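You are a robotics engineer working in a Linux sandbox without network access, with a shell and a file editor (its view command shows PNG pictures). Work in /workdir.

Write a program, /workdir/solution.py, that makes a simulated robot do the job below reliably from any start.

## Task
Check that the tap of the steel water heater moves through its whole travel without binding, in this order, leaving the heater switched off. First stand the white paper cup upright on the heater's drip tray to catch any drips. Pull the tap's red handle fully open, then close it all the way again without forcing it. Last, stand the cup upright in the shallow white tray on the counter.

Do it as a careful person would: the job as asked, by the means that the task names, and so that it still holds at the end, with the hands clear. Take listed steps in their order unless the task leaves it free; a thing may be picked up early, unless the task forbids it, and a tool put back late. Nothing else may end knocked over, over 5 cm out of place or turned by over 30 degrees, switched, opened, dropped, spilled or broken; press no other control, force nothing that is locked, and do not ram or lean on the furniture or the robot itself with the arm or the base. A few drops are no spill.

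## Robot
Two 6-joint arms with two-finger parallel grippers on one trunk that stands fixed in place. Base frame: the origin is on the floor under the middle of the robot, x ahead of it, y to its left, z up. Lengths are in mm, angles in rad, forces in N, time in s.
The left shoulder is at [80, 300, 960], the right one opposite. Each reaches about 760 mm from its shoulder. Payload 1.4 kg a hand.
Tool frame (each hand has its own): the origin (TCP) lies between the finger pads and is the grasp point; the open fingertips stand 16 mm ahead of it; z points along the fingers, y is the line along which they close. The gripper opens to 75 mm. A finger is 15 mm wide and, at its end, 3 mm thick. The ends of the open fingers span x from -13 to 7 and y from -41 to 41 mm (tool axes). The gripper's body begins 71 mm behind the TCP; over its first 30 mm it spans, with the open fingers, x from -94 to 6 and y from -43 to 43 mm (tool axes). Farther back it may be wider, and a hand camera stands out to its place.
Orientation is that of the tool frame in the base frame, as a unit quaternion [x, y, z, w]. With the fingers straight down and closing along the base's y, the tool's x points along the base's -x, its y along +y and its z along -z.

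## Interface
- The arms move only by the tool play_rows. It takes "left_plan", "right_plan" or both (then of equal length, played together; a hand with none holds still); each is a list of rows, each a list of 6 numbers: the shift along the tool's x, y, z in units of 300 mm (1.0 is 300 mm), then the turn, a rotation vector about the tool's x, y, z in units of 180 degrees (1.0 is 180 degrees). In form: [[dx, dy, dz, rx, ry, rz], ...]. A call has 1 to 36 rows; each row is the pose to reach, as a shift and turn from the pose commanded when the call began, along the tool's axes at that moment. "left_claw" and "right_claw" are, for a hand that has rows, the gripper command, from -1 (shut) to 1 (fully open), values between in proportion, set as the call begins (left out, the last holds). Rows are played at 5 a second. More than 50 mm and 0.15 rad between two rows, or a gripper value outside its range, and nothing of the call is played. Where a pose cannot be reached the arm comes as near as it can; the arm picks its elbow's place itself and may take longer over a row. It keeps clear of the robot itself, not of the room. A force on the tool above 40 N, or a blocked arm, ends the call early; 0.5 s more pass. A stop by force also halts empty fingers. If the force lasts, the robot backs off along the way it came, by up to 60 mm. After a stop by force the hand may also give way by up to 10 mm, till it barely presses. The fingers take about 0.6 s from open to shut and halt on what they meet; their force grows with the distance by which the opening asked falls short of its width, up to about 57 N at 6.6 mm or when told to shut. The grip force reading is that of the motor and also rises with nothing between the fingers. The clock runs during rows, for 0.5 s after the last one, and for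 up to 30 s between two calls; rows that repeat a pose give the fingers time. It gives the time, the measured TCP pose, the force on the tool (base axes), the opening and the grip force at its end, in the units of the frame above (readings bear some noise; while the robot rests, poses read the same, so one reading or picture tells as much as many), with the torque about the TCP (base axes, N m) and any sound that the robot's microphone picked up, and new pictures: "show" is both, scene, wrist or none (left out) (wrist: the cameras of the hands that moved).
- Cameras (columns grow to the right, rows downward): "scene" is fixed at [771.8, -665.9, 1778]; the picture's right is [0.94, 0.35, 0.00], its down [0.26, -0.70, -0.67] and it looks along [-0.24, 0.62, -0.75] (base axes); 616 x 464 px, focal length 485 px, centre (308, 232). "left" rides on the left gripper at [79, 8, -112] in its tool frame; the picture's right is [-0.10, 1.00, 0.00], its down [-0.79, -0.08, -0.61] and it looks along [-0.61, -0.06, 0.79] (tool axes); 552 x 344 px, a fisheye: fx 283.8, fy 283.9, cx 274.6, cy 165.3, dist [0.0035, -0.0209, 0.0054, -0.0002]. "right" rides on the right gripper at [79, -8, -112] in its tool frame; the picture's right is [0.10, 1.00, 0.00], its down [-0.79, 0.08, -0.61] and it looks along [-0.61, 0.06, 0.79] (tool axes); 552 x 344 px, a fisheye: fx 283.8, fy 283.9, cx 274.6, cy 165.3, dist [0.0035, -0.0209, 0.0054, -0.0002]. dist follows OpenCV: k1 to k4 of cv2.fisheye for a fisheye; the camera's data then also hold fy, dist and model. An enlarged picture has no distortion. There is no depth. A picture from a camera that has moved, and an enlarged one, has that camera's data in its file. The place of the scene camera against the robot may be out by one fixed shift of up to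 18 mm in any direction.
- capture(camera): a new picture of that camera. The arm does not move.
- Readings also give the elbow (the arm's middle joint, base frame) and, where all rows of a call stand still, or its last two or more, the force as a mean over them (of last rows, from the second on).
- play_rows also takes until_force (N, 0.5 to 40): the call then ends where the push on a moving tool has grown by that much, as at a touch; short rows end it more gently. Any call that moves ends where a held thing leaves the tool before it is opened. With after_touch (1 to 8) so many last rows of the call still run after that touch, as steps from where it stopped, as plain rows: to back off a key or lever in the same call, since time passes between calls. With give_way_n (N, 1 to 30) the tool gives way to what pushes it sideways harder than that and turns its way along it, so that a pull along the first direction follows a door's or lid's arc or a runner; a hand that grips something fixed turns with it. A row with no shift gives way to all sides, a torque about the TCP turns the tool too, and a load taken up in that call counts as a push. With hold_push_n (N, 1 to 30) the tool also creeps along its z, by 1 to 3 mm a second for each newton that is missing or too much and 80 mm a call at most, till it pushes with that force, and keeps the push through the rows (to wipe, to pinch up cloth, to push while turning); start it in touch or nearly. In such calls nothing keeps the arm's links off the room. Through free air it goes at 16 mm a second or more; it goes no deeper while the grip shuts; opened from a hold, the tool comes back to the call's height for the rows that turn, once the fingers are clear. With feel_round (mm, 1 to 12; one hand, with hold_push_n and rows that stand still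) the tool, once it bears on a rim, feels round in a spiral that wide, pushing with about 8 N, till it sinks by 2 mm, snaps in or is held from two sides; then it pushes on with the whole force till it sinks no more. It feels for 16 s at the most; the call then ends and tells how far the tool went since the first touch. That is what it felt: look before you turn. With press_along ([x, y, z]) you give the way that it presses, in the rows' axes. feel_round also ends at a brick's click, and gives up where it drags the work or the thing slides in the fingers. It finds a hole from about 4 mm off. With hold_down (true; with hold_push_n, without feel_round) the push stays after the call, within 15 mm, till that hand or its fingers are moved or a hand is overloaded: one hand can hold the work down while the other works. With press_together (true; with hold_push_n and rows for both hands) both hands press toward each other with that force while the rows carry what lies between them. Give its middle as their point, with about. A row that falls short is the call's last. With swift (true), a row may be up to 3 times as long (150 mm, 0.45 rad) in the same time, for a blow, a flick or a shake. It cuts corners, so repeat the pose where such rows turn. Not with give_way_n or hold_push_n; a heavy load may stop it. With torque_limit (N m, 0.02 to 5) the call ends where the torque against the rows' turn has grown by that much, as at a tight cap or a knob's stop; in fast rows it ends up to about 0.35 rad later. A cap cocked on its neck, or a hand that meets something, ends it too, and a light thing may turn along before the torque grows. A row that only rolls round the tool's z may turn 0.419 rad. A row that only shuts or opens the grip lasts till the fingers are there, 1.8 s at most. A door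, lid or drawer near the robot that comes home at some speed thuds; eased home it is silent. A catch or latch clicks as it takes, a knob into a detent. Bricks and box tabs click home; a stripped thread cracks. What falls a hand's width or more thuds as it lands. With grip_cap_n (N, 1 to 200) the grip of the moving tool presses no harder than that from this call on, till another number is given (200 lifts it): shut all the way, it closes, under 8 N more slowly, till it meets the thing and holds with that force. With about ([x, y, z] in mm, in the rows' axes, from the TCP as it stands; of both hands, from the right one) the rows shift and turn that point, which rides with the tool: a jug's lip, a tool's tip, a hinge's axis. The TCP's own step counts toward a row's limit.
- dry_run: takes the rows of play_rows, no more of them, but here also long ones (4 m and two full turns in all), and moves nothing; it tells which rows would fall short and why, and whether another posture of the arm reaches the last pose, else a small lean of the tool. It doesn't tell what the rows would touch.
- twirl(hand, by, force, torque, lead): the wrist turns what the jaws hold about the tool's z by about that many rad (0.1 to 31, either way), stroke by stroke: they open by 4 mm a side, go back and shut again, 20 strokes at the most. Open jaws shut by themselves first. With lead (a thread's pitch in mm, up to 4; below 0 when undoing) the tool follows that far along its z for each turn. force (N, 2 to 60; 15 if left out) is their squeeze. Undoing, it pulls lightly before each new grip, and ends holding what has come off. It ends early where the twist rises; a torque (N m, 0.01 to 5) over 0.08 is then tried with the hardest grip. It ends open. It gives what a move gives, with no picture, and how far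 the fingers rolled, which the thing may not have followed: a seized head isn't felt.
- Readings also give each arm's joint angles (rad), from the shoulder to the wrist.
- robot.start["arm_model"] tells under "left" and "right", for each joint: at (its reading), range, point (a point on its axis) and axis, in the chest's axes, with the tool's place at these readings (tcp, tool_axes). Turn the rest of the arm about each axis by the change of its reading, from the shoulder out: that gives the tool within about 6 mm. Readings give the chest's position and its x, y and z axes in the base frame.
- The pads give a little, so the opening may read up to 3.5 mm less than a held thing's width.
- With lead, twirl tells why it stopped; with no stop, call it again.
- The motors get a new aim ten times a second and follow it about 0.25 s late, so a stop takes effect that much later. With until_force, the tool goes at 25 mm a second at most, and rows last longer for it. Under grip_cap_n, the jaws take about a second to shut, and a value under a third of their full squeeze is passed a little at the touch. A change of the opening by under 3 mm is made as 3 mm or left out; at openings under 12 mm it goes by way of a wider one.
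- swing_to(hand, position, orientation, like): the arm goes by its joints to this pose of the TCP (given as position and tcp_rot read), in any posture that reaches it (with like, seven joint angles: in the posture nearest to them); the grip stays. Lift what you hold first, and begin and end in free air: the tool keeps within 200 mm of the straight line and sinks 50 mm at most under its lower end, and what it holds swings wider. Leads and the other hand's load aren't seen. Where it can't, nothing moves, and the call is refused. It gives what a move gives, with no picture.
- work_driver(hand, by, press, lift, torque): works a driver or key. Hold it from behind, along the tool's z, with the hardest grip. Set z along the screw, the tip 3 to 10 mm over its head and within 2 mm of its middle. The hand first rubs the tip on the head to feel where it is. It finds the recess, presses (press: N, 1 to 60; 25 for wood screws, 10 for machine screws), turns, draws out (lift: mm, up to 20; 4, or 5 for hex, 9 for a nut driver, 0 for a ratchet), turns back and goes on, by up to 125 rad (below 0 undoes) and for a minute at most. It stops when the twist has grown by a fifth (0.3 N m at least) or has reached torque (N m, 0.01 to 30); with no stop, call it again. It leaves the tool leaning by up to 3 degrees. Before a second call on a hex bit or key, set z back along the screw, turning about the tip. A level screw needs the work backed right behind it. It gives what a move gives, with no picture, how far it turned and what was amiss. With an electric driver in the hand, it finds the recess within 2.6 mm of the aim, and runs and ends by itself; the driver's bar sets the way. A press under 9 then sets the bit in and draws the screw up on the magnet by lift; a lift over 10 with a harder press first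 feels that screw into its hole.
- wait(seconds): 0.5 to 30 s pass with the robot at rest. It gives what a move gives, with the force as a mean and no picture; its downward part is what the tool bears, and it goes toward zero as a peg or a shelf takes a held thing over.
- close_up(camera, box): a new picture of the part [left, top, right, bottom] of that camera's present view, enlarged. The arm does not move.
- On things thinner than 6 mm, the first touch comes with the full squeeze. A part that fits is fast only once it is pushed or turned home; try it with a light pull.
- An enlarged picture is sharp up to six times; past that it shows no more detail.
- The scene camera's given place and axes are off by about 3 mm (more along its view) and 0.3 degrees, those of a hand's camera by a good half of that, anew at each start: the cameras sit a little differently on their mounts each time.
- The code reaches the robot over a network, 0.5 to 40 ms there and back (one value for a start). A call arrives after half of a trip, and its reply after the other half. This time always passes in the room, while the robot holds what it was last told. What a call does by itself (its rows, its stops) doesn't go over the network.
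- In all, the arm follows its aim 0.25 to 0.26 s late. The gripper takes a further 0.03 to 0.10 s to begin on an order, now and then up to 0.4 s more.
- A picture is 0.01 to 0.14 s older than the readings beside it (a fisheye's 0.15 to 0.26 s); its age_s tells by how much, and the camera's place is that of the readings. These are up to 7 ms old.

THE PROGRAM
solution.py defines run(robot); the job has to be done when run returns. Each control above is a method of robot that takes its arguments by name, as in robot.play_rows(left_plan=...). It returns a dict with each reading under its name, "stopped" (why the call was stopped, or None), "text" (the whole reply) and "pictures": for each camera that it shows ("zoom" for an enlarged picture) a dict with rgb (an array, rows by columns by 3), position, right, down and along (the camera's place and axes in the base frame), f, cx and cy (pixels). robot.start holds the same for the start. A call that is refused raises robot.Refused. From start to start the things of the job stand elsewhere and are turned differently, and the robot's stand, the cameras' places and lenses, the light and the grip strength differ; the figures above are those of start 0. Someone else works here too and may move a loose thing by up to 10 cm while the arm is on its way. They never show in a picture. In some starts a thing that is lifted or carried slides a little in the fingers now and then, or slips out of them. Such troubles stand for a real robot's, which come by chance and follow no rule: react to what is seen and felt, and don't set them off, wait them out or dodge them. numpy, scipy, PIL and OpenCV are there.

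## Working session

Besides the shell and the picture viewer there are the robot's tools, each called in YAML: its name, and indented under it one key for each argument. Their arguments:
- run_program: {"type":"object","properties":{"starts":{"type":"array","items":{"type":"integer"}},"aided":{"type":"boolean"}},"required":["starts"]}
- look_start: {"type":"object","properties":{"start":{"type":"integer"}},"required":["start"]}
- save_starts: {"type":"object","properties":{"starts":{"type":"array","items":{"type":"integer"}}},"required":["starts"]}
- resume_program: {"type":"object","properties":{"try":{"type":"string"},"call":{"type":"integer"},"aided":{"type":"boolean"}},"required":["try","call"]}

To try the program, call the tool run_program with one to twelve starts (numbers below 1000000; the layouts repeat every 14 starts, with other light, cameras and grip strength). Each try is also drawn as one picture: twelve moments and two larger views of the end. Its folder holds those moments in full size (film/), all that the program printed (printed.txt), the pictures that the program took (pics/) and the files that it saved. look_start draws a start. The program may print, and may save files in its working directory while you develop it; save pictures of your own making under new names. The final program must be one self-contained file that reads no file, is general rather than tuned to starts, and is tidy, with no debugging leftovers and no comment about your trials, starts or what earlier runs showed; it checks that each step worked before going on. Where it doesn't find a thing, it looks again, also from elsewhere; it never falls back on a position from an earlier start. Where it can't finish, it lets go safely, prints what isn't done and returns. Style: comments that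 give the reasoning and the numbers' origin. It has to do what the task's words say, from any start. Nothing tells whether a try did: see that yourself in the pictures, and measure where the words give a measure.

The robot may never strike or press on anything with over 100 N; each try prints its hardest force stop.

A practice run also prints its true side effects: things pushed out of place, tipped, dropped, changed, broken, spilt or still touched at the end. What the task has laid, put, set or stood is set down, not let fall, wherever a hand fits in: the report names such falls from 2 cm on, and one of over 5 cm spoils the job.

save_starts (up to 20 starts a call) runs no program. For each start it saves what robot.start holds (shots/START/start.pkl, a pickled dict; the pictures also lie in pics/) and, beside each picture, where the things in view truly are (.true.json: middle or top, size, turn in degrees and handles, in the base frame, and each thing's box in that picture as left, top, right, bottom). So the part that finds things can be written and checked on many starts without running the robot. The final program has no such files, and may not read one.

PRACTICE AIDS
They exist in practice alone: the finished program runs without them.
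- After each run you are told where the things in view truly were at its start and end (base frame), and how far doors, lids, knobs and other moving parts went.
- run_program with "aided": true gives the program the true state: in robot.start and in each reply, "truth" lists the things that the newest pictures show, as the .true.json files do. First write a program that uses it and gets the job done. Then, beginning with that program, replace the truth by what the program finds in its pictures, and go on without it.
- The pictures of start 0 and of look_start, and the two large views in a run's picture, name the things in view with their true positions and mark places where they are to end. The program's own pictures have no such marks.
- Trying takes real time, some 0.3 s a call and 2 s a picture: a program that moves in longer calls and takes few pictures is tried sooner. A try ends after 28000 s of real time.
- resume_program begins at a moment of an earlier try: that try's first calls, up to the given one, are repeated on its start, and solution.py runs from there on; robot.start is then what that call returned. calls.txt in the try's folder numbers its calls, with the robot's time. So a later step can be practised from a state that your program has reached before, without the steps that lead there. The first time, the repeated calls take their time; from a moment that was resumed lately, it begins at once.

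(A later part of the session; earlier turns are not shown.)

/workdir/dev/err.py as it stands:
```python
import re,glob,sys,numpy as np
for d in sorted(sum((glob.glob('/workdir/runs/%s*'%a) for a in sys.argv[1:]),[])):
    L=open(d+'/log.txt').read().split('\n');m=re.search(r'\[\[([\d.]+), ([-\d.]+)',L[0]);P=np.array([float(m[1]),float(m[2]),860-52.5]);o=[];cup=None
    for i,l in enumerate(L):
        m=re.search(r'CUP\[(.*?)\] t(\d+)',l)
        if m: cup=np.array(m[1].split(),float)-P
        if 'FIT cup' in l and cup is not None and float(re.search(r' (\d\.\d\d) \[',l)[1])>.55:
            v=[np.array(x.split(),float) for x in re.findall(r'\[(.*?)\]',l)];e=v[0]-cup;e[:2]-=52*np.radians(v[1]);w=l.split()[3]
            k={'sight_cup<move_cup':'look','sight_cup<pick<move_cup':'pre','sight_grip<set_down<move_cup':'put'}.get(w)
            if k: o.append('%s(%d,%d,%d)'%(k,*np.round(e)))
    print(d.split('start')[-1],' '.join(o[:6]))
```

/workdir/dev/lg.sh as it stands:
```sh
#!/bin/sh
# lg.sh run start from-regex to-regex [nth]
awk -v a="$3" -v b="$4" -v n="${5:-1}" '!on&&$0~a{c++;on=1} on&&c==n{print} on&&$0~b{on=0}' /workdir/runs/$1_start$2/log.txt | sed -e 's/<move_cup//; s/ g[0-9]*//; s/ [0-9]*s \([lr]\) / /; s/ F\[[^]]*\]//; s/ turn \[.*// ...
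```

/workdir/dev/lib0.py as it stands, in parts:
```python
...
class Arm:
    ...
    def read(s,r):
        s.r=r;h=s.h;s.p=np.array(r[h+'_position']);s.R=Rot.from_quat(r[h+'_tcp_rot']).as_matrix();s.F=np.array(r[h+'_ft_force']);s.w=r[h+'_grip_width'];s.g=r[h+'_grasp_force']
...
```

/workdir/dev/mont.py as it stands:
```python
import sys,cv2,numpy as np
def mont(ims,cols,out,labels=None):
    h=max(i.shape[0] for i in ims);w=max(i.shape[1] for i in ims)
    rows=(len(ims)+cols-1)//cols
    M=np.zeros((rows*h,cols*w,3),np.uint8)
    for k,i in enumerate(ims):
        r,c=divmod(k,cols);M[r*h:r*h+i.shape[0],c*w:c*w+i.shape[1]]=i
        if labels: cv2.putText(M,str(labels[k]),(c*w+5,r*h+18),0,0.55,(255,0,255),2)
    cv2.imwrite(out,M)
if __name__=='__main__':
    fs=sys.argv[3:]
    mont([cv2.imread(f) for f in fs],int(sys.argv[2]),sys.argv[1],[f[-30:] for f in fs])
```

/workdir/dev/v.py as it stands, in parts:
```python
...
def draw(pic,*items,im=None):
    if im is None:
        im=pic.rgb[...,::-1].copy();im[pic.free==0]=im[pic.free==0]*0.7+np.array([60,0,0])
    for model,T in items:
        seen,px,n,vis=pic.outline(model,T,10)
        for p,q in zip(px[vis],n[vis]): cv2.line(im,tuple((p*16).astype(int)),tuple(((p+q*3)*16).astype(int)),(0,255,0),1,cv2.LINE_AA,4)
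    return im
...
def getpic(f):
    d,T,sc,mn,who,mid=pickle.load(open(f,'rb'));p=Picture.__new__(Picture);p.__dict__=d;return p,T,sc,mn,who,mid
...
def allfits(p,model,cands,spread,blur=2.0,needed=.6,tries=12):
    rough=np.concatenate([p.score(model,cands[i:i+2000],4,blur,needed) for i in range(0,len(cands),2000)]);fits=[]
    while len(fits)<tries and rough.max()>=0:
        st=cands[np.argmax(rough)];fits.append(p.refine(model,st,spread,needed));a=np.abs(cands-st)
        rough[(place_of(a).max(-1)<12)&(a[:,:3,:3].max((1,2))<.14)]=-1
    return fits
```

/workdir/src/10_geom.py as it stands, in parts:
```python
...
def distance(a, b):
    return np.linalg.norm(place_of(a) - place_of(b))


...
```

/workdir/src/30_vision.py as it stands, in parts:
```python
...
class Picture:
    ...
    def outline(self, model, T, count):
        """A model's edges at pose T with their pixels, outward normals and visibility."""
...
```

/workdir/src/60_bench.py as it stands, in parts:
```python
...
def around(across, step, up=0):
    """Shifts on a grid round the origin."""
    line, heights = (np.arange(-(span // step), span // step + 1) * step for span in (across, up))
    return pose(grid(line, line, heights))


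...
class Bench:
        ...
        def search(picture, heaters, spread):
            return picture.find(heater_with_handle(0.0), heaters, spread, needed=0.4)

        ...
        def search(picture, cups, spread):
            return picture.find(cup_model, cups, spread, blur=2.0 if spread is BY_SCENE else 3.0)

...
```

run_program:
  starts: [20,22,24,27,29,30]
  aided: true

```text
start 20: the program ran to its end; ended at 240 s after 156 calls; force stops 0; side effects: none; picture: runs/012_start20/film.png
truly, at the start (base frame, mm): paper cup middle [555.0, 431.0, 913.0], turned 14.0 degrees; hot water drip tray top [660.0, 70.0, 884.0], turned -90.0 degrees; hot water tap middle [700.0, 70.0, 1182.0], turned to 0.0 degrees (shut 0.0, open 60.0); tasting tray top [597.0, -230.0, 864.0], turned -11.0 degrees; tasting tray middle [597.0, -230.0, 875.0], turned -11.0 degrees; sauce dish middle [590.0, 750.0, 874.0], turned 180.0 degrees; sauce cupboard door middle [479.0, -201.0, 471.0], turned to 0.0 degrees (shut 0.0, open 105.0); soy sauce pump plunger middle [696.0, 590.0, 1064.0], slid to -0.0 (shut 0.0, open 13.0)
truly, at the end (base frame, mm): paper cup middle [530.0, -184.0, 917.0], turned -30.0 degrees; hot water drip tray top [660.0, 70.0, 884.0], turned -90.0 degrees; hot water tap middle [700.0, 70.0, 1182.0], turned to -0.0 degrees (shut 0.0, open 60.0); tasting tray middle [597.0, -230.0, 875.0], turned -11.0 degrees; sauce dish middle [590.0, 750.0, 874.0], turned 180.0 degrees; sauce cupboard door middle [479.0, -201.0, 471.0], turned to 0.0 degrees (shut 0.0, open 105.0); soy sauce pump plunger middle [696.0, 590.0, 1064.0], slid to -0.0 (shut 0.0, open 13.0)
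truly, parts that move: hot water tap turns from 0 (shut) to 60 (open) degrees: 0 at the start, 0 to 60 on the way, -0 at the end; sauce cupboard door turns from 0 (shut) to 105 (open) degrees: 0 at the start, 0 to 0 on the way, 0 at the end; soy sauce pump plunger slides from 0 (shut) to 13 (open) mm: -0 at the start, -0 to -0 on the way, -0 at the end; instant water heater power switch turns from 0 (shut) to 90 (open) degrees: 0 at the start, 0 to 0 on the way, 0 at the end; dial turns from 0 (shut) to 355 (open) degrees: 0 at the start, 0 to 0 on the way, 0 at the end
Done: the tap moved through its whole travel and is shut again.

start 22: the program ran to its end; ended at 362 s after 241 calls; force stops 0; side effects: none; picture: runs/012_start22/film.png
truly, at the start (base frame, mm): paper cup middle [778.0, 360.0, 913.0], turned -147.0 degrees; hot water drip tray top [710.0, 120.0, 884.0], turned -90.0 degrees; hot water tap middle [750.0, 120.0, 1182.0], turned to 0.0 degrees (shut 0.0, open 60.0); tasting tray top [642.0, -258.0, 864.0], turned 167.0 degrees; tasting tray middle [642.0, -258.0, 875.0], turned 167.0 degrees; noodle boiler power switch middle [537.0, -635.0, 920.0], turned to 0.0 degrees (shut 0.0, open 90.0)
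truly, at the end (base frame, mm): paper cup middle [656.0, -261.0, 917.0], turned 152.0 degrees; hot water drip tray top [710.0, 120.0, 884.0], turned -90.0 degrees; hot water tap middle [750.0, 120.0, 1182.0], turned to 0.1 degrees (shut 0.0, open 60.0); tasting tray top [642.0, -256.0, 864.0], turned 167.0 degrees; tasting tray middle [642.0, -256.0, 875.0], turned 167.0 degrees; noodle boiler power switch middle [537.0, -635.0, 920.0], turned to 0.0 degrees (shut 0.0, open 90.0)
truly, parts that move: hot water tap turns from 0 (shut) to 60 (open) degrees: 0 at the start, 0 to 60 on the way, 0.1 at the end; noodle boiler power switch turns from 0 (shut) to 90 (open) degrees: 0 at the start, 0 to 0 on the way, 0 at the end; instant water heater power switch turns from 0 (shut) to 90 (open) degrees: 0 at the start, 0 to 0 on the way, 0 at the end; soy sauce pump plunger slides from 0 (shut) to 13 (open) mm: -0 at the start, -0 to -0 on the way, -0 at the end; dial turns from 0 (shut) to 355 (open) degrees: 0 at the start, 0 to 0 on the way, 0 at the end; noodle boiler left basket lift slides from 0 (shut) to 165 (open) mm: 0 at the start, 0 to 0 on the way, 0 at the end
Setback: something holds up the left hand
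Setback: the cup meets something above its place
Done: the tap moved through its whole travel and is shut again.

start 24: the program ran to its end; ended at 253 s after 168 calls; force stops 0; side effects: none; picture: runs/012_start24/film.png
truly, at the start (base frame, mm): paper cup middle [710.0, 297.0, 913.0], turned 42.0 degrees; hot water drip tray top [660.0, 70.0, 884.0], turned -90.0 degrees; hot water tap middle [700.0, 70.0, 1182.0], turned to 0.0 degrees (shut 0.0, open 60.0); tasting tray top [696.0, -280.0, 864.0], turned 100.0 degrees; tasting tray middle [696.0, -280.0, 875.0], turned 100.0 degrees; noodle boiler power switch middle [487.0, -685.0, 920.0], turned to 0.0 degrees (shut 0.0, open 90.0); sauce cupboard door middle [479.0, -201.0, 471.0], turned to 0.0 degrees (shut 0.0, open 105.0); tasting bowl middle [629.0, 244.0, 515.0], turned -88.0 degrees
truly, at the end (base frame, mm): paper cup middle [701.0, -270.0, 917.0], turned -18.0 degrees; hot water drip tray top [660.0, 70.0, 884.0], turned -90.0 degrees; hot water tap middle [700.0, 70.0, 1182.0], turned to -0.0 degrees (shut 0.0, open 60.0); tasting tray top [696.0, -280.0, 864.0], turned 100.0 degrees; tasting tray middle [696.0, -280.0, 875.0], turned 100.0 degrees; noodle boiler power switch middle [487.0, -685.0, 920.0], turned to 0.0 degrees (shut 0.0, open 90.0); sauce cupboard door middle [479.0, -201.0, 471.0], turned to 0.0 degrees (shut 0.0, open 105.0); tasting bowl middle [629.0, 244.0, 515.0], turned -88.0 degrees
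truly, parts that move: hot water tap turns from 0 (shut) to 60 (open) degrees: 0 at the start, 0 to 60 on the way, -0 at the end; noodle boiler power switch turns from 0 (shut) to 90 (open) degrees: 0 at the start, 0 to 0 on the way, 0 at the end; sauce cupboard door turns from 0 (shut) to 105 (open) degrees: 0 at the start, 0 to 0 on the way, 0 at the end; instant water heater power switch turns from 0 (shut) to 90 (open) degrees: 0 at the start, 0 to 0 on the way, 0 at the end; soy sauce pump plunger slides from 0 (shut) to 13 (open) mm: -0 at the start, -0 to -0 on the way, -0 at the end; dial turns from 0 (shut) to 355 (open) degrees: 0 at the start, 0 to 0 on the way, 0 at the end
Done: the tap moved through its whole travel and is shut again.

start 27: the program ran to its end; ended at 291 s after 183 calls; force stops 0; side effects: none; picture: runs/012_start27/film.png
truly, at the start (base frame, mm): paper cup middle [676.0, 505.0, 913.0], turned -41.0 degrees; hot water drip tray top [660.0, 120.0, 884.0], turned -90.0 degrees; hot water tap middle [700.0, 120.0, 1182.0], turned to 0.0 degrees (shut 0.0, open 60.0); tasting tray top [701.0, -302.0, 864.0], turned -161.0 degrees; tasting tray middle [701.0, -302.0, 875.0], turned -161.0 degrees; sauce dish middle [590.0, 800.0, 874.0], turned 180.0 degrees; sauce cupboard door middle [479.0, -151.0, 471.0], turned to 0.0 degrees (shut 0.0, open 105.0); soy sauce pump plunger middle [696.0, 640.0, 1064.0], slid to -0.0 (shut 0.0, open 13.0)
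truly, at the end (base frame, mm): paper cup middle [710.0, -307.0, 917.0], turned -126.0 degrees; hot water drip tray top [660.0, 120.0, 884.0], turned -90.0 degrees; hot water tap middle [700.0, 120.0, 1182.0], turned to -0.0 degrees (shut 0.0, open 60.0); tasting tray top [701.0, -302.0, 864.0], turned -161.0 degrees; tasting tray middle [701.0, -302.0, 875.0], turned -161.0 degrees; sauce dish middle [590.0, 800.0, 874.0], turned 180.0 degrees; sauce cupboard door middle [479.0, -151.0, 471.0], turned to 0.0 degrees (shut 0.0, open 105.0); soy sauce pump plunger middle [696.0, 640.0, 1064.0], slid to -0.0 (shut 0.0, open 13.0)
truly, parts that move: hot water tap turns from 0 (shut) to 60 (open) degrees: 0 at the start, 0 to 60 on the way, -0 at the end; sauce cupboard door turns from 0 (shut) to 105 (open) degrees: 0 at the start, 0 to 0 on the way, 0 at the end; soy sauce pump plunger slides from 0 (shut) to 13 (open) mm: -0 at the start, -0 to -0 on the way, -0 at the end; instant water heater power switch turns from 0 (shut) to 90 (open) degrees: 0 at the start, 0 to 0 on the way, 0 at the end; dial turns from 0 (shut) to 355 (open) degrees: 0 at the start, 0 to 0 on the way, 0 at the end; noodle boiler power switch turns from 0 (shut) to 90 (open) degrees: 0 at the start, 0 to 0 on the way, 0 at the end; noodle boiler left basket lift slides from 0 (shut) to 165 (open) mm: 0 at the start, 0 to 0 on the way, 0 at the end
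Done: the tap moved through its whole travel and is shut again.

start 29: the program ran to its end; ended at 260 s after 171 calls; force stops 0; side effects: none; picture: runs/012_start29/film.png
truly, at the start (base frame, mm): paper cup middle [550.0, 425.0, 913.0], turned -106.0 degrees; hot water drip tray top [660.0, 70.0, 884.0], turned -90.0 degrees; hot water tap middle [700.0, 70.0, 1182.0], turned to 0.0 degrees (shut 0.0, open 60.0); tasting tray top [688.0, -267.0, 864.0], turned 145.0 degrees; tasting tray middle [688.0, -267.0, 875.0], turned 145.0 degrees; sauce dish middle [590.0, 750.0, 874.0], turned 180.0 degrees; soy sauce pump plunger middle [696.0, 590.0, 1064.0], slid to -0.0 (shut 0.0, open 13.0); sauce cupboard door middle [479.0, -201.0, 471.0], turned to 0.0 degrees (shut 0.0, open 105.0); sauce dish middle [710.0, 750.0, 874.0], turned 180.0 degrees
truly, at the end (base frame, mm): paper cup middle [694.0, -255.0, 917.0], turned -170.0 degrees; hot water drip tray top [660.0, 70.0, 884.0], turned -90.0 degrees; hot water tap middle [700.0, 70.0, 1182.0], turned to -0.0 degrees (shut 0.0, open 60.0); tasting tray top [688.0, -267.0, 864.0], turned 145.0 degrees; tasting tray middle [688.0, -267.0, 875.0], turned 145.0 degrees; sauce dish middle [590.0, 750.0, 874.0], turned 180.0 degrees; soy sauce pump plunger middle [696.0, 590.0, 1064.0], slid to -0.0 (shut 0.0, open 13.0); sauce cupboard door middle [479.0, -201.0, 471.0], turned to 0.0 degrees (shut 0.0, open 105.0); sauce dish middle [710.0, 750.0, 874.0], turned 180.0 degrees
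truly, parts that move: hot water tap turns from 0 (shut) to 60 (open) degrees: 0 at the start, 0 to 60 on the way, -0 at the end; soy sauce pump plunger slides from 0 (shut) to 13 (open) mm: -0 at the start, -0 to -0 on the way, -0 at the end; sauce cupboard door turns from 0 (shut) to 105 (open) degrees: 0 at the start, 0 to 0 on the way, 0 at the end; instant water heater power switch turns from 0 (shut) to 90 (open) degrees: 0 at the start, 0 to 0 on the way, 0 at the end; dial turns from 0 (shut) to 355 (open) degrees: 0 at the start, 0 to 0 on the way, 0 at the end
Done: the tap moved through its whole travel and is shut again.

start 30: the program ran to its end; ended at 250 s after 175 calls; force stops 0; side effects: none; picture: runs/012_start30/film.png
truly, at the start (base frame, mm): paper cup middle [591.0, 303.0, 913.0], turned -141.0 degrees; hot water drip tray top [660.0, 120.0, 884.0], turned -90.0 degrees; hot water tap middle [700.0, 120.0, 1182.0], turned to 0.0 degrees (shut 0.0, open 60.0); tasting tray top [618.0, -290.0, 864.0], turned 171.0 degrees; tasting tray middle [618.0, -290.0, 875.0], turned 171.0 degrees; noodle boiler power switch middle [487.0, -635.0, 920.0], turned to 0.0 degrees (shut 0.0, open 90.0); tasting bowl middle [629.0, 294.0, 515.0], turned -88.0 degrees; sauce cupboard door middle [479.0, -151.0, 471.0], turned to 0.0 degrees (shut 0.0, open 105.0)
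truly, at the end (base frame, mm): paper cup middle [637.0, -292.0, 917.0], turned 144.0 degrees; hot water drip tray top [660.0, 120.0, 884.0], turned -90.0 degrees; hot water tap middle [700.0, 120.0, 1182.0], turned to -0.0 degrees (shut 0.0, open 60.0); tasting tray top [618.0, -290.0, 864.0], turned 171.0 degrees; tasting tray middle [618.0, -290.0, 875.0], turned 171.0 degrees; noodle boiler power switch middle [487.0, -635.0, 920.0], turned to 0.0 degrees (shut 0.0, open 90.0); tasting bowl middle [629.0, 294.0, 515.0], turned -88.0 degrees; sauce cupboard door middle [479.0, -151.0, 471.0], turned to 0.0 degrees (shut 0.0, open 105.0)
truly, parts that move: hot water tap turns from 0 (shut) to 60 (open) degrees: 0 at the start, 0 to 60 on the way, -0 at the end; noodle boiler power switch turns from 0 (shut) to 90 (open) degrees: 0 at the start, 0 to 0 on the way, 0 at the end; sauce cupboard door turns from 0 (shut) to 105 (open) degrees: 0 at the start, 0 to 0 on the way, 0 at the end; instant water heater power switch turns from 0 (shut) to 90 (open) degrees: 0 at the start, 0 to 0 on the way, 0 at the end; soy sauce pump plunger slides from 0 (shut) to 13 (open) mm: -0 at the start, -0 to -0 on the way, -0 at the end; dial turns from 0 (shut) to 355 (open) degrees: 0 at the start, 0 to 0 on the way, 0 at the end; noodle boiler left basket lift slides from 0 (shut) to 165 (open) mm: 0 at the start, 0 to 0 on the way, 0 at the end
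Done: the tap moved through its whole travel and is shut again.
```

```bash
cd /workdir && python3 dev/sum.py 012 | cut -c1-700; grep -n -B22 -A3 "SETBACK" runs/012_start22/log.txt | sed -e 's/<move//; s/ F\[[^]]*\]//; s/ turn \[.*//; s/ g[0-9]*//; s/\(lag\[[^]]*\]\)\[[^]]*\]/\1/; s/settle</s</; s/^[0-9]*[-:]//; s/ [0-9]*s / /' | cut -c1-125 | head -52
```

```text
20: 237s | L p30 w7.3 mv1 z15..41 t6 w6.5 put(-48,6) d0 t0 tap-0 | w23 tap60 | w23 tap-0 | L p28 w5.7 mv3 z20..29 t5 w5.4 put(-170,-254) d0 t0 f31:scene_fits.52
22: 359s | L p17 w11.7 mv4 z20..43 t8 w10.8 put(-45,11) d0 t0 tap0 | w21 tap60 | w24 tap0 f20:scene_fits.54 **settle<ease<pick something holds up the left hand** f27:scene_fits.52 | L p18 w7.5 mv3 **set_down<move the cup meets something above its place** TRAY[642 -256 864] 167.0@settle<carry<p z1..50 t5 w7.5 put(-181,-118) d0 t0 f44:sight_heater.55 | R p32 w7.3 mv6 z0..51 t4 w7.2 put(-94,-381) d0 t0
24: 250s | L p30 w8.8 mv8 z22..51 t5 w8.7 put(-52,1) d0 t0 tap-0 | w23 tap60 | w23 tap-0 | R p25 w7.5 mv4 z17..29 t7 w7.2 put(1,-340) d0 t0 f31:scene_fits.46 f32:scene_fits.53 f33:scene_fits.39 f34:scene_fits.28 f35:scene_fits.36 f36:scene_fits.22
27: 291s | L p30 w8.0 mv3 z22..53 t7 w7.4 put(-45,7) d0 t0 tap-0 | w23 tap60 | w23 tap-0 f22:scene_fits.52 f23:scene_fits.56 f24:scene_fits.47 f25:scene_fits.42 f26:scene_fits.38 f27:scene_fits.34 | R p16 w6.2 mv7 f33:sight_grip.49 f34:scene_fits.44 f35:scene_fits.48 z1..49 t7 w6.2 put(10,-427) d0 t0 f39:scene_fits.50 f40:scene_fits.44 f41:scene_fits.48 f42:scene_fits.53 f43:scene_fits.41 f44:scene_fits.32
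29: 258s | L p30 w7.9 mv2 z18..45 t4 w7.9 put(-42,9) d1 t0 tap-0 | w23 tap60 | w23 tap-0 f22:scene_fits.42 f23:scene_fits.24 f24:scene_fits.39 f25:scene_fits.28 | R p21 w10.1 mv4 f33:sight_grip.52 z8..28 t9 w8.6 put(-6,-325) d0 t0
30: 248s f05:scene_fits.39 f06:scene_fits.25 f07:scene_fits.36 f08:scene_fits.21 | L p30 w5.7 mv1 z22..44 t6 w5.7 put(-45,4) d0 t0 tap-0 | w23 tap60 | w23 tap-0 | R p20 w8.2 mv12 f35:scene_fits.55 z2..61 t8 w4.4 put(-63,-412) d0 t0 f38:scene_fits.42 f39:scene_fits.24 f40:scene_fits.38 f41:scene_fits.24 f42:scene_fits.36 f43:scene_fits.21 f46:scene_fits.57
#101 l turn_tap h[-71 10 344] y-5 p-17 lag[3 -0 -5] w49.9
  f19 FIT handle_model read_tap 0.91 [  0.    0.1 262. ] axis [-0.1 -0. ]
#103 l travel<rest<rest_arms h[-374 184 256] y0 p46 lag[1 0 -3] w49.9
#104 l rest<rest_arms<cup_in_tray h[-362 181 28] y-21 p87 lag[-2 2 1] w49.9
  f20 FIT cup_model scene_fits<find_cup<cup_in_tray 0.54 [-44.9  10.3 128.8] axis [ 0. -0.]
  f21 FIT cup_model scene_fits<find_cup<cup_in_tray 0.66 [-45.1  11.8 129.4] axis [-0.   0.1]
  f22 FIT tray_model scene_fits<find_tray<cup_in_tray 0.76 [-107.1 -375.    -0.3] axis [ 0. -0.]
  f23 FIT tray_model scene_fits<find_tray<cup_in_tray 0.83 [-107.6 -377.8   -0.8] axis [ 0. -0.]
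#109 l travel<face<bring h[-222 52 208] y-15 p54 lag[1 2 3] w49.9
#110 l set_jaws<bring h[-222 52 208] y-15 p54 lag[1 2 3] w74.9
  f24 FIT model sight_heater<bring 0.79 [ 0.2 -3.1 -2.6] axis [-0.   0.2]
#112 l travel<face h[-170 42 216] y-14 p41 lag[1 -2 -3] w74.9
  f25 FIT cup_model sight_cup 0.80 [-47.8  13.5 133.2] axis [-0.  0.]
#114 l set_jaws<pick h[-170 42 212] y-14 p41 lag[1 -2 -3] w29.8
#115 l pick h[-72 60 186] y-11 p14 lag[-2 -1 8] w29.8
  f26 FIT cup_model sight_cup<pick 0.63 [-23.4  -9.4 128.7] axis [ 1.6 -0.2]
#117 l s<pick h[-13 33 157] y-11 p14 lag[-2 0 6] w29.8
#118 l s<ease<pick h[-11 32 145] y-11 p15 lag[-2 -0 6] w29.8
#119 l s<ease<pick h[-9 32 137] y-10 p16 lag[-0 0 11] w29.6
#120 l s<ease<pick h[-7 33 136] y-11 p16 lag[3 1 22] w29.6
#121 l s<ease<pick h[-6 33 135] y-11 p17 lag[7 2 31] w29.6 CUP[703 130 936] t0 z23
#122 l s<ease<pick h[-6 32 131] y-11 p16 lag[11 3 36] w29.6 CUP[703 130 935] t0 z22
  SETBACK s<ease<pick something holds up the left hand
#123 l recover h[-4 33 135] y-11 p15 lag[2 1 4] w29.8 CUP[702 130 936] t0 z24
#124 l recover h[-74 47 188] y-11 p12 lag[2 1 -8] w29.8 CUP[702 130 937] t0 z24
#125 l travel<rest<rest_arms h[-373 180 246] y-0 p46 lag[3 -1 -5] w29.8
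-
#144 l set_jaws<pick h[-39 56 127] y-11 p18 lag[0 -1 9] w7.5 CUP[704 133 938] t1 z24
#145 l s<pick h[-43 57 138] y-11 p16 lag[-0 -1 -14] w7.5 CUP[703 134 947] t2 z32
#146 l s<pick h[-42 57 156] y-11 p14 lag[0 -0 -18] w7.5 CUP[704 134 965] t4 z48
  f34 FIT cup_model sight_grip<carry 0.78 [-52.9  17.5 157.7] axis [-6.5  2.7]
#148 l s<carry h[-91 65 159] y-11 p14 lag[0 -1 -10] w7.5 CUP[657 142 970] t5 z51
#149 l s<carry h[-104 10 158] y-14 p13 lag[-1 1 -2] w7.5 CUP[641 88 968] t5 z50
#150 l s<carry h[-115 -50 157] y-17 p15 lag[-1 2 3] w7.5 CUP[628 29 964] t4 z48
#151 l s<carry h[-127 -109 152] y-20 p16 lag[-1 1 3] w7.5 CUP[612 -29 958] t2 z44
#152 l s<carry h[-140 -164 159] y-24 p17 lag[-2 2 4] w7.5 CUP[597 -84 964] t2 z50
#153 l s<carry h[-149 -224 159] y-27 p18 lag[-0 1 6] w7.5 CUP[585 -142 962] t0 z49
#154 l s<carry h[-162 -281 157] y-30 p19 lag[1 2 5] w7.5 CUP[572 -199 954] t1 z40
  f35 FIT tray_model scene_fits<tray_has_moved 0.73 [-107.1 -374.4   -0.5] axis [ 0. -0.]
  f36 FIT tray_model scene_fits<tray_has_moved 0.83 [-107.5 -377.2   -0.5] axis [0. 0.]
  f37 FIT cup_model sight_grip<set_down 0.64 [-185.5 -315.2  158.8] axis [-2.   0.9]
#158 l s<ease<set_down h[-161 -284 134] y-31 p20 lag[-1 0 1] w7.5 CUP[571 -201 932] t2 z17
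#159 l s<ease<set_down h[-157 -285 123] y-31 p20 lag[-1 -0 -2] w7.5 CUP[573 -203 922] t2 z7
#160 l s<ease<set_down h[-155 -287 117] y-31 p19 lag[-0 -2 -5] w7.5 CUP[575 -205 917] t1 z4
#161 l s<ease<set_down h[-157 -285 118] y-31 p19 lag[-1 -2 -6] w7.5 CUP[573 -203 918] t1 z4
#162 l lower<set_down h[-156 -285 116] y-31 p19 lag[-1 -2 -3] w7.5 CUP[573 -203 917] t1 z4
#163 l lower<set_down h[-155 -286 116] y-31 p18 lag[0 -3 1] w7.5 CUP[574 -204 917] t0 z4
#164 l lower<set_down h[-155 -286 116] y-31 p18 lag[1 -4 6] w7.5 CUP[575 -205 917] t1 z4
#165 l lower<set_down h[-156 -284 124] y-31 p19 lag[-1 -1 3] w7.5 CUP[574 -203 925] t0 z12
  SETBACK set_down the cup meets something above its place
#166 l recover h[-157 -284 125] y-31 p19 lag[-1 -0 1] w7.5 CUP[574 -202 925] t0 z12
  f38 FIT cup_model sight_grip<carry<put_aside 0.63 [-180.3 -318.2  127.2] axis [-2.1  2.1]
```

```bash
cd /workdir && fs=$(for d in runs/012_start22 runs/012_start27 runs/012_start30; do grep "sight_cup<pick" $d/log.txt | awk -v d=$d '{print d"/"$1".jpg"}'; done); python3 dev/mont.py /tmp/m3.jpg 4 $fs; python3 -c "
import cv2;i=cv2.imread('/tmp/m3.jpg');cv2.imwrite('/tmp/m3.jpg',cv2.resize(i,None,fx=1600/i.shape[1],fy=1600/i.shape[1],interpolation=cv2.INTER_AREA))"; grep -h "sight_cup" runs/012_start{22,27,30}/log.txt | sed 's/ turn.*//; s/FIT cup_model//'
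```

```text
  f06  sight_cup<move 0.74 [ 23.1 243.4 108.9] axis [ 0.2 -0.1]
  f07  sight_cup<pick<move 0.72 [ 22.7 243.  102.1] axis [-0.3 -0.6]
  f25  sight_cup<move 0.80 [-47.8  13.5 133.2] axis [-0.  0.]
  f26  sight_cup<pick<move 0.63 [-23.4  -9.4 128.7] axis [ 1.6 -0.2]
  f32  sight_cup<move 0.81 [-50.7  10.3 132.9] axis [0.1 0.3]
  f33  sight_cup<pick<move 0.74 [-50.2  13.  128. ] axis [-0.1  0.6]
  f45  sight_cup<move 0.75 [-178.3 -119.6  105. ] axis [-0.  -1.1]
  f46  sight_cup<pick<move 0.77 [-184.2 -122.6  105. ] axis [0.  0.8]
  f06  sight_cup<move 0.71 [-27.2 389.3 108.3] axis [-0.2 -1.3]
  f07  sight_cup<pick<move 0.74 [-30.2 377.5 106.9] axis [-0.2  0.6]
  f31  sight_cup<move 0.73 [-41.5  11.4 132.8] axis [-0.3 -0.6]
  f32  sight_cup<pick<move 0.75 [-46.5   0.9 133.3] axis [-0.5  1. ]
  f12  sight_cup<move 0.73 [-115.1  183.1  107.6] axis [-0.8 -1.3]
  f13  sight_cup<pick<move 0.73 [-119.1  179.8  105.2] axis [0.8 0.8]
  f31  sight_cup<move 0.67 [-42.3   4.6 131.9] axis [-1.  -0.3]
  f32  sight_cup<pick<move 0.71 [-41.6  -3.6 136.9] axis [-0.5  1.9]
```

View /tmp/m3.jpg

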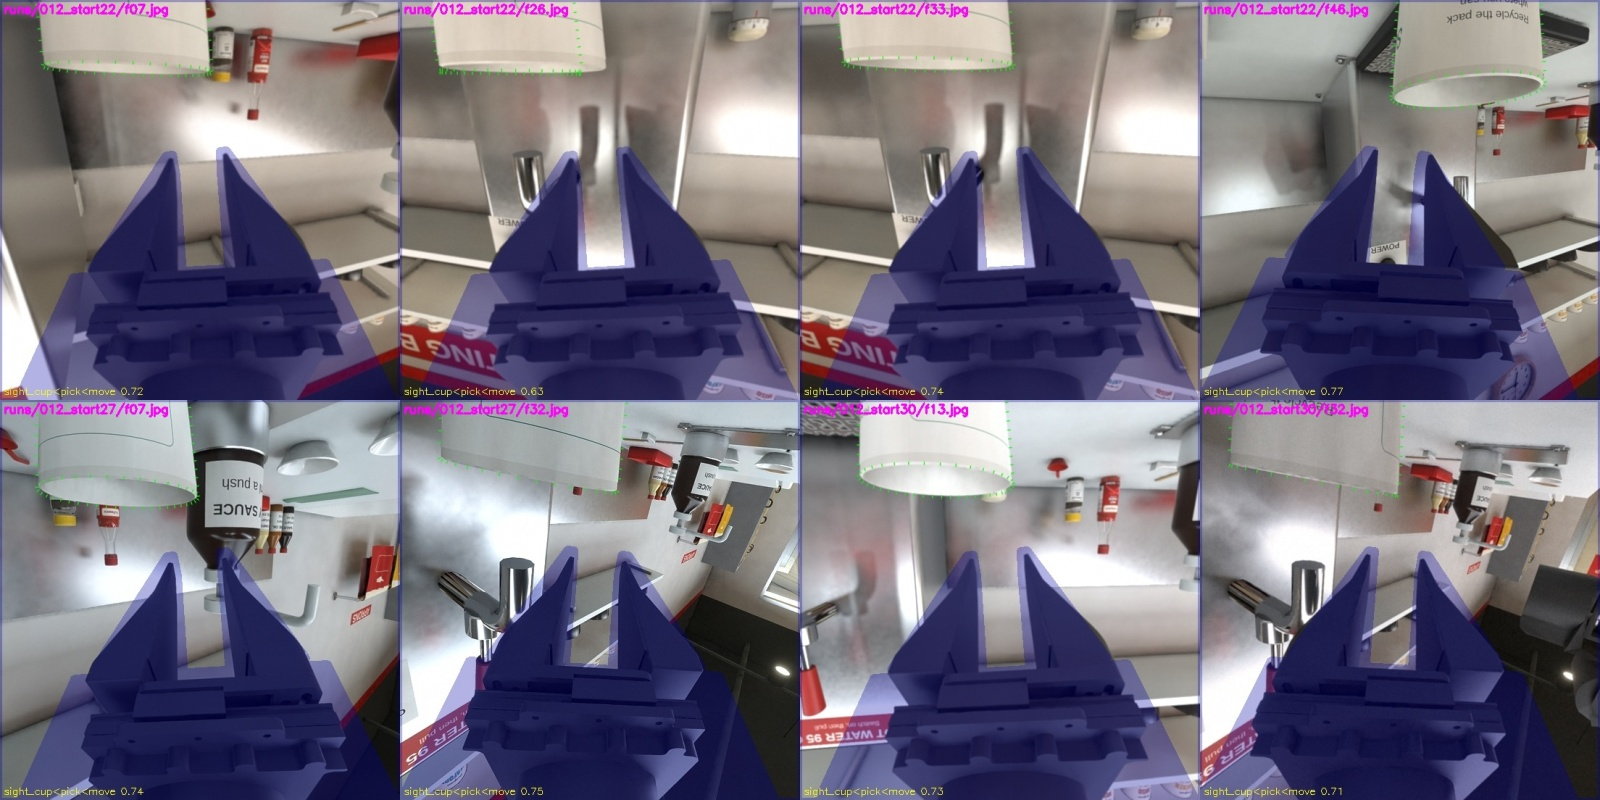

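```bash
cd /workdir && sed -i 's/<move_cup/<move/' dev/lg.sh dev/err.py && sed -i 's/<move_cup/<move/g' dev/err.py; dev/lg.sh 012 30 'sight_cup<pick' 'sight_grip<set' 2 | head -16; dev/lg.sh 012 27 'sight_cup<pick' 'sight_grip<carry' 2; dev/lg.sh 012 22 'f38' 'let_go' | head -9;  python3 dev/err.py 012; python3 dev/mont.py /tmp/m3.jpg 3 runs/012_start30/f33.jpg runs/012_start27/f33.jpg runs/012_start29/f33.jpg; python3 -c "
import cv2;i=cv2.imread('/tmp/m3.jpg')[:380];cv2.imwrite('/tmp/m3.jpg',cv2.resize(i,None,fx=.75,fy=.75,interpolation=cv2.INTER_AREA))"
```

```text
  f32 sight_cup<pick 0.71 [-41.6  -3.6 136.9] axis [-0.5  1.9]
#125 s<pick h[-76 28 164] y53 p15 lag[-2 2 8] w30.4
#126 s<ease<pick h[-75 27 145] y52 p17 lag[-2 1 9] w30.4
#127 s<ease<pick h[-74 28 133] y52 p19 lag[-1 1 10] w30.4
#128 s<ease<pick h[-75 27 124] y52 p20 lag[-1 0 10] w30.4
#129 set_jaws<pick h[-73 27 126] y51 p20 lag[1 0 11] w8.2 CUP[656 112 938] t3 z23
#130 s<pick h[-76 24 134] y52 p18 lag[1 -0 -15] w8.2 CUP[652 115 945] t4 z27
#131 s<pick h[-76 25 150] y52 p16 lag[1 1 -23] w8.2 CUP[654 119 961] t6 z42
  f33 sight_grip<carry 0.70 [-46.4  -4.9 153. ] axis [-6.5 -7.8]
#133 s<carry h[-91 10 164] y52 p15 lag[-1 3 -8] w8.2 CUP[640 107 977] t8 z57
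#134 s<carry h[-90 7 153] y52 p16 lag[-1 2 -4] w8.2 CUP[640 104 967] t7 z46
#135 s<carry h[-90 -46 144] y45 p18 lag[-1 3 -11] w7.3 CUP[638 47 958] t5 z39
#136 s<carry h[-89 -102 150] y37 p19 lag[0 2 -11] w7.3 CUP[637 -13 965] t5 z47
#137 s<carry h[-90 -154 153] y30 p20 lag[-0 3 -9] w7.3 CUP[632 -68 969] t4 z52
#138 s<carry h[-88 -210 160] y22 p21 lag[2 3 -5] w7.3 CUP[631 -126 976] t3 z61
#139 s<carry h[-90 -262 156] y15 p24 lag[1 3 -6] w4.4 CUP[629 -182 970] t1 z56
  f32 sight_cup<pick 0.75 [-46.5   0.9 133.3] axis [-0.5  1. ]
#133 s<pick h[-80 30 166] y50 p11 lag[1 -3 8] w30.4
#134 s<ease<pick h[-80 32 146] y50 p13 lag[-0 -2 7] w30.4
#135 s<ease<pick h[-79 31 135] y49 p15 lag[-0 -2 8] w30.4
#136 s<ease<pick h[-78 33 126] y49 p16 lag[0 -2 7] w30.4
#137 set_jaws<pick h[-77 33 129] y49 p16 lag[1 -1 10] w6.2 CUP[662 130 939] t4 z22
#138 s<pick h[-80 31 139] y49 p14 lag[2 0 -13] w6.2 CUP[660 132 949] t5 z31
#139 s<pick h[-81 32 158] y50 p12 lag[1 1 -17] w6.2 CUP[660 136 968] t7 z48
  f33 sight_grip<carry 0.49 [-40.7   9.1 162.4] axis [-1.4 -4.6]
  f38 sight_grip<carry<put_aside 0.63 [-180.3 -318.2  127.2] axis [-2.1  2.1]
#168 s<carry<put_aside h[-160 -281 159] y-30 p18 lag[-1 0 4] w7.5 CUP[573 -202 957] t0 z44
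#169 s<carry<put_aside h[-162 -234 143] y-30 p21 lag[-1 -2 -10] w7.5 CUP[566 -153 945] t2 z31 TRAY[642 -256 864] 167.0
#170 s<carry<put_aside h[-161 -232 152] y-30 p20 lag[-1 -1 -15] w7.5 CUP[568 -151 955] t1 z41
#171 s<carry<put_aside h[-166 -181 164] y-29 p20 lag[-0 -2 -9] w7.5 CUP[564 -100 968] t1 z54
#172 s<carry<put_aside h[-170 -127 157] y-27 p21 lag[2 -1 -9] w7.5 CUP[561 -46 963] t2 z49
#173 s<carry<put_aside h[-177 -76 128] y-26 p22 lag[1 -1 -8] w7.5 CUP[553 7 935] t3 z19
  f39 sight_grip<set_down<put_aside 0.68 [-197.9 -111.7  130. ] axis [ 0.4 -0.1]
#175 s<ease<set_down h[-175 -77 132] y-26 p21 lag[-2 -0 3] w7.5 CUP[556 5 939] t2 z24
20 look(-1,4,-1) pre(-3,-3,1) put(-4,1,3) look(0,2,2) pre(-2,4,-1) put(-2,0,4)
22 look(-5,3,3) pre(-5,4,-3) put(-3,1,2) look(-3,2,4) pre(20,-20,-1) look(-3,0,3)
24 look(5,3,1) pre(2,4,3) put(2,6,-1) look(-1,1,2) pre(-1,-1,0) put(-3,2,-5)
27 look(-3,5,3) pre(-6,-8,1) put(-6,-1,-3) look(4,5,3) pre(-1,-7,4) put(-6,-6,-3)
29 look(1,7,0) pre(-3,1,2) put(-4,-2,3) look(4,3,1) pre(-5,1,6) put(-7,-2,-3)
30 look(-5,1,2) pre(-11,-4,0) put(-4,2,1) look(4,1,2) pre(4,-9,7) put(-12,-1,-5)
```

View /tmp/m3.jpg

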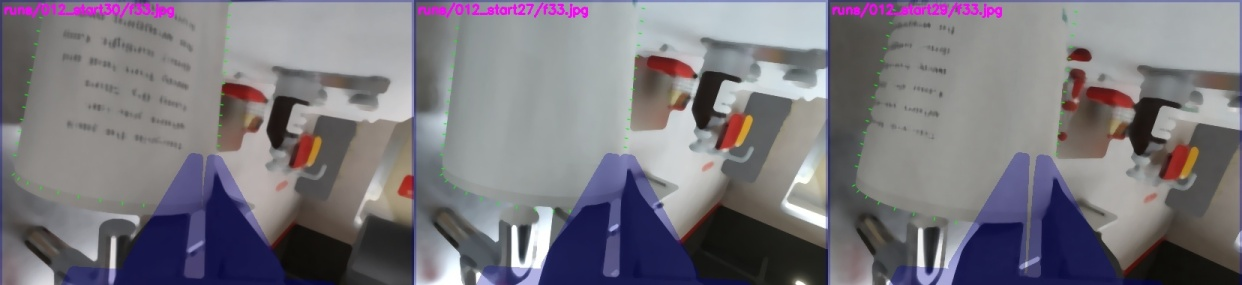

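```bash
cd /workdir && python3 - <<'EOF'
import glob,re,numpy as np
lag=[];dl=[];lat=[];tb=[]
for f in sorted(glob.glob('/workdir/runs/0[01][0129]_start*/log.txt')):
    prev=None;cup=None;cupfit=None
    for l in open(f):
        if 'FIT cup' in l and 'sight_cup' in l: cupfit=np.array(re.findall(r'\[(.*?)\]',l)[0].split(),float)
        c=re.search(r'CUP\[(.*?)\]',l);old=cup
        if c: cup=np.array(c[1].split(),float)
        if not l.startswith('#'): continue
        h=np.array(re.search(r' h\[(.*?)\]',l)[1].split(),float);g=np.array(re.search(r'lag\[(.*?)\]',l)[1].split(),float);w=l.split()
        if 'carry' in w[3] and np.linalg.norm((h-prev[0])[:2])>15: lag.append(g[2]);dl.append(g[2]-prev[1][2])
        if w[3].startswith('set_jaws<pick') and old is not None and float(re.search(r' w(-?\d\S*)',l)[1])<20:
            r=(h-cupfit)[:2];r/=np.linalg.norm(r);lat.append((w[2],round(float((cup-old)[:2]@r))))
        if w[3].startswith('set_jaws') and prev and 'lower' in prev[2]: tb.append(int(prev[0][2]-pp[0][2]))
        pp=prev;prev=(h,g,w[3])
print(len(lag),np.percentile(lag,[0,2,10,50,90,98,100]),np.percentile(dl,[0,2,10,50,90,98,100]))
for s in 'lr': print(s,[v for k,v in lat if k==s])
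print(tb)
EOF
```

```text
564 [-15. -11. -10.  -2.   4.   7.  37.] [-15.  -5.  -1.   2.   8.  12.  15.]
l [0, 4, 1, 1, 0, -2, 1, 1, 0, 2, 0, 2, 4, 0, 3, 2, 0, 1, 0, 0, 0, 5, 2, -1, 2, 3, 3, 4, -1, -1, 1]
r [-1, -1, 1, 3, 1, 1, 0, 4, 0, 1, -4, -3, 4, -9]
[0, 1, 0, 1, 0, 2, 0, 1, 2, 0, 2, 0, 1, 1, 0, 3, 1, 1, 0, 1, 1, 0, 0, 0, 0, 1, 0, 3, 0, 2, 0, 1, 0, 0, 1, 2, 0, 0, 1, 0, 1, 0, 0, 0, 1, 0, 0, 1, 0, 0, 1, 0, 0, 1, 0, 0, 0, 1, 0, 1, 0, 5, 0, 0, 1, 1, 0, 0, 1, 0, 1, 0, 1]
```

```bash
cd /workdir && cat > dev/g5.py <<'EOF'
import sys;sys.path.insert(0,'/workdir/dev')
exec(open('/workdir/dev/v.py').read())
items=[]
for d in sorted(glob.glob('/workdir/runs/0[01][0129]_start*')):
    try: L=open(d+'/log.txt').read().split('\n')
    except: continue
    items+=[(d+'/'+l.split()[0]+'.pkl','pick' in l) for l in L if 'FIT cup' in l and 'sight_cup' in l]
def work(it):
    f,close=it;p,T,sc,mn,who,mid=getpic(f);raw=p.rgb;o=[]
    for im in (raw,cv2.medianBlur(raw,7),cv2.morphologyEx(raw,cv2.MORPH_CLOSE,np.ones((5,5)))):
        p.rgb=im;p.gradients={}
        F=allfits(p,cup_model,mid@(around(24,3,15) if close else around(120,6,24)),[15,15,15,.05,.05,0],3.0,.35,20)
        b=max(F,key=lambda x:x.score);alt=max([x.score for x in F if distance(x.pose,b.pose)>7],default=0)
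        o.append([b.score,b.score-alt,distance(b.pose,T)])
    return f[14:-4],close,np.array(o)
if __name__=='__main__':
    R=Pool().map(work,items)
    for c in(0,1):
        A=np.array([r[2] for r in R if r[1]==c]);print('close',c,len(A))
        for k in range(3): print(k,'score',np.sort(A[:,k,0])[:5].round(2).tolist(),np.median(A[:,k,0]).round(2),'margin',np.sort(A[:,k,1])[:8].round(2).tolist(),'diff',np.sort(A[:,k,2])[-5:])
    for r in R:
        if r[2][:,2].max()>4: print(r[0],r[1],r[2].round(2).tolist())
EOF
time python3 dev/g5.py
```

```text
close 0 81
0 score [0.33, 0.67, 0.68, 0.69, 0.69] 0.75 margin [0.01, 0.05, 0.06, 0.1, 0.1, 0.11, 0.12, 0.13] diff [0. 0. 0. 0. 0.]
1 score [0.24, 0.57, 0.6, 0.6, 0.61] 0.69 margin [0.0, 0.01, 0.04, 0.05, 0.06, 0.07, 0.07, 0.1] diff [ 4.4  4.9  5.   5.8 42.8]
2 score [0.3, 0.61, 0.61, 0.63, 0.63] 0.75 margin [0.01, 0.03, 0.07, 0.1, 0.11, 0.12, 0.13, 0.16] diff [ 4.8  4.8  5.5 15.4 23.8]
close 1 76
0 score [0.58, 0.59, 0.59, 0.61, 0.63] 0.73 margin [0.01, 0.01, 0.02, 0.02, 0.03, 0.04, 0.05, 0.06] diff [0. 0. 0. 0. 0.]
1 score [0.51, 0.53, 0.55, 0.57, 0.58] 0.68 margin [0.0, 0.0, 0.01, 0.01, 0.01, 0.02, 0.05, 0.05] diff [ 5.3 20.4 23.7 26.9 34. ]
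2 score [0.57, 0.58, 0.62, 0.63, 0.63] 0.72 margin [0.0, 0.01, 0.01, 0.01, 0.01, 0.04, 0.04, 0.04] diff [ 4.1  5.  20.4 23.8 26.9]
009_start13/f34 False [[0.75, 0.22, 0.0], [0.65, 0.13, 4.37], [0.74, 0.2, 1.36]]
009_start2/f26 True [[0.79, 0.17, 0.0], [0.66, 0.05, 26.94], [0.75, 0.13, 0.01]]
009_start8/f07 True [[0.77, 0.13, 0.0], [0.77, 0.17, 0.25], [0.68, 0.04, 4.97]]
010_start1/f25 False [[0.69, 0.18, 0.0], [0.67, 0.18, 0.31], [0.78, 0.34, 5.54]]
010_start10/f26 True [[0.76, 0.02, 0.0], [0.72, 0.05, 20.37], [0.72, 0.0, 20.38]]
011_start23/f25 False [[0.71, 0.24, 0.0], [0.66, 0.2, 4.95], [0.78, 0.33, 4.12]]
011_start27/f25 False [[0.73, 0.13, 0.0], [0.66, 0.13, 0.18], [0.76, 0.25, 4.76]]
011_start27/f26 True [[0.69, 0.05, 0.0], [0.55, 0.01, 4.11], [0.65, 0.04, 4.01]]
011_start27/f39 False [[0.75, 0.11, 0.0], [0.66, 0.05, 1.77], [0.61, 0.03, 23.84]]
011_start29/f51 False [[0.33, 0.01, 0.0], [0.24, 0.0, 42.8], [0.3, 0.01, 15.37]]
011_start30/f25 False [[0.73, 0.2, 0.0], [0.64, 0.01, 5.81], [0.74, 0.25, 0.66]]
011_start30/f26 True [[0.59, 0.01, 0.0], [0.62, 0.11, 23.69], [0.65, 0.11, 23.77]]
011_start30/f34 True [[0.71, 0.06, 0.0], [0.67, 0.11, 5.32], [0.72, 0.17, 4.06]]
011_start32/f07 True [[0.59, 0.04, 0.0], [0.57, 0.01, 0.21], [0.58, 0.01, 26.95]]
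012_start22/f26 True [[0.63, 0.01, 0.0], [0.61, 0.0, 34.05], [0.62, 0.01, 1.09]]
012_start22/f45 False [[0.75, 0.21, 0.0], [0.69, 0.16, 4.98], [0.75, 0.29, 2.09]]
012_start22/f46 True [[0.77, 0.2, 0.0], [0.69, 0.18, 4.45], [0.75, 0.28, 0.35]]
012_start29/f06 False [[0.71, 0.15, 0.0], [0.62, 0.16, 0.84], [0.65, 0.17, 4.83]]
012_start29/f31 False [[0.7, 0.26, 0.0], [0.67, 0.26, 2.37], [0.75, 0.29, 4.69]]
real	1m11.336s
user	2m15.219s
sys	0m4.153s
```

```bash
cd /workdir && cat > dev/g6.py <<'EOF'
import sys;sys.path.insert(0,'/workdir/dev')
exec(open('/workdir/dev/v.py').read())
ims=[];lab=[]
for f in '009_start2/f26 010_start10/f26 011_start27/f26 011_start30/f26 011_start30/f34 011_start32/f07 011_start27/f39 012_start22/f26'.split():
    p,T,sc,mn,who,mid=getpic(f'/workdir/runs/{f}.pkl')
    F=allfits(p,cup_model,(mid if 'pick' in who else T)@around(24,3,15),[15,15,15,.05,.05,0],3.0,.35,20)
    b=max(F,key=lambda x:x.score);alt=max([x for x in F if distance(x.pose,b.pose)>7],key=lambda x:x.score)
    im=draw(p)
    for x,c in((b,(0,200,0)),(alt,(0,0,255))):
        seen,px,n,vis=p.outline(cup_model,x.pose,8)
        for q in px[vis]: cv2.circle(im,tuple(q.astype(int)),2,c,-1)
    ims.append(im[:200,:400]);lab.append('%s %.2f %.2f d%.0f/%.0f'%(f[-6:],b.score,alt.score,distance(b.pose,mid),distance(alt.pose,mid)))
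mont(ims,4,'/tmp/m4.jpg',lab)
EOF
python3 dev/g6.py
```

```text
(no output)
```

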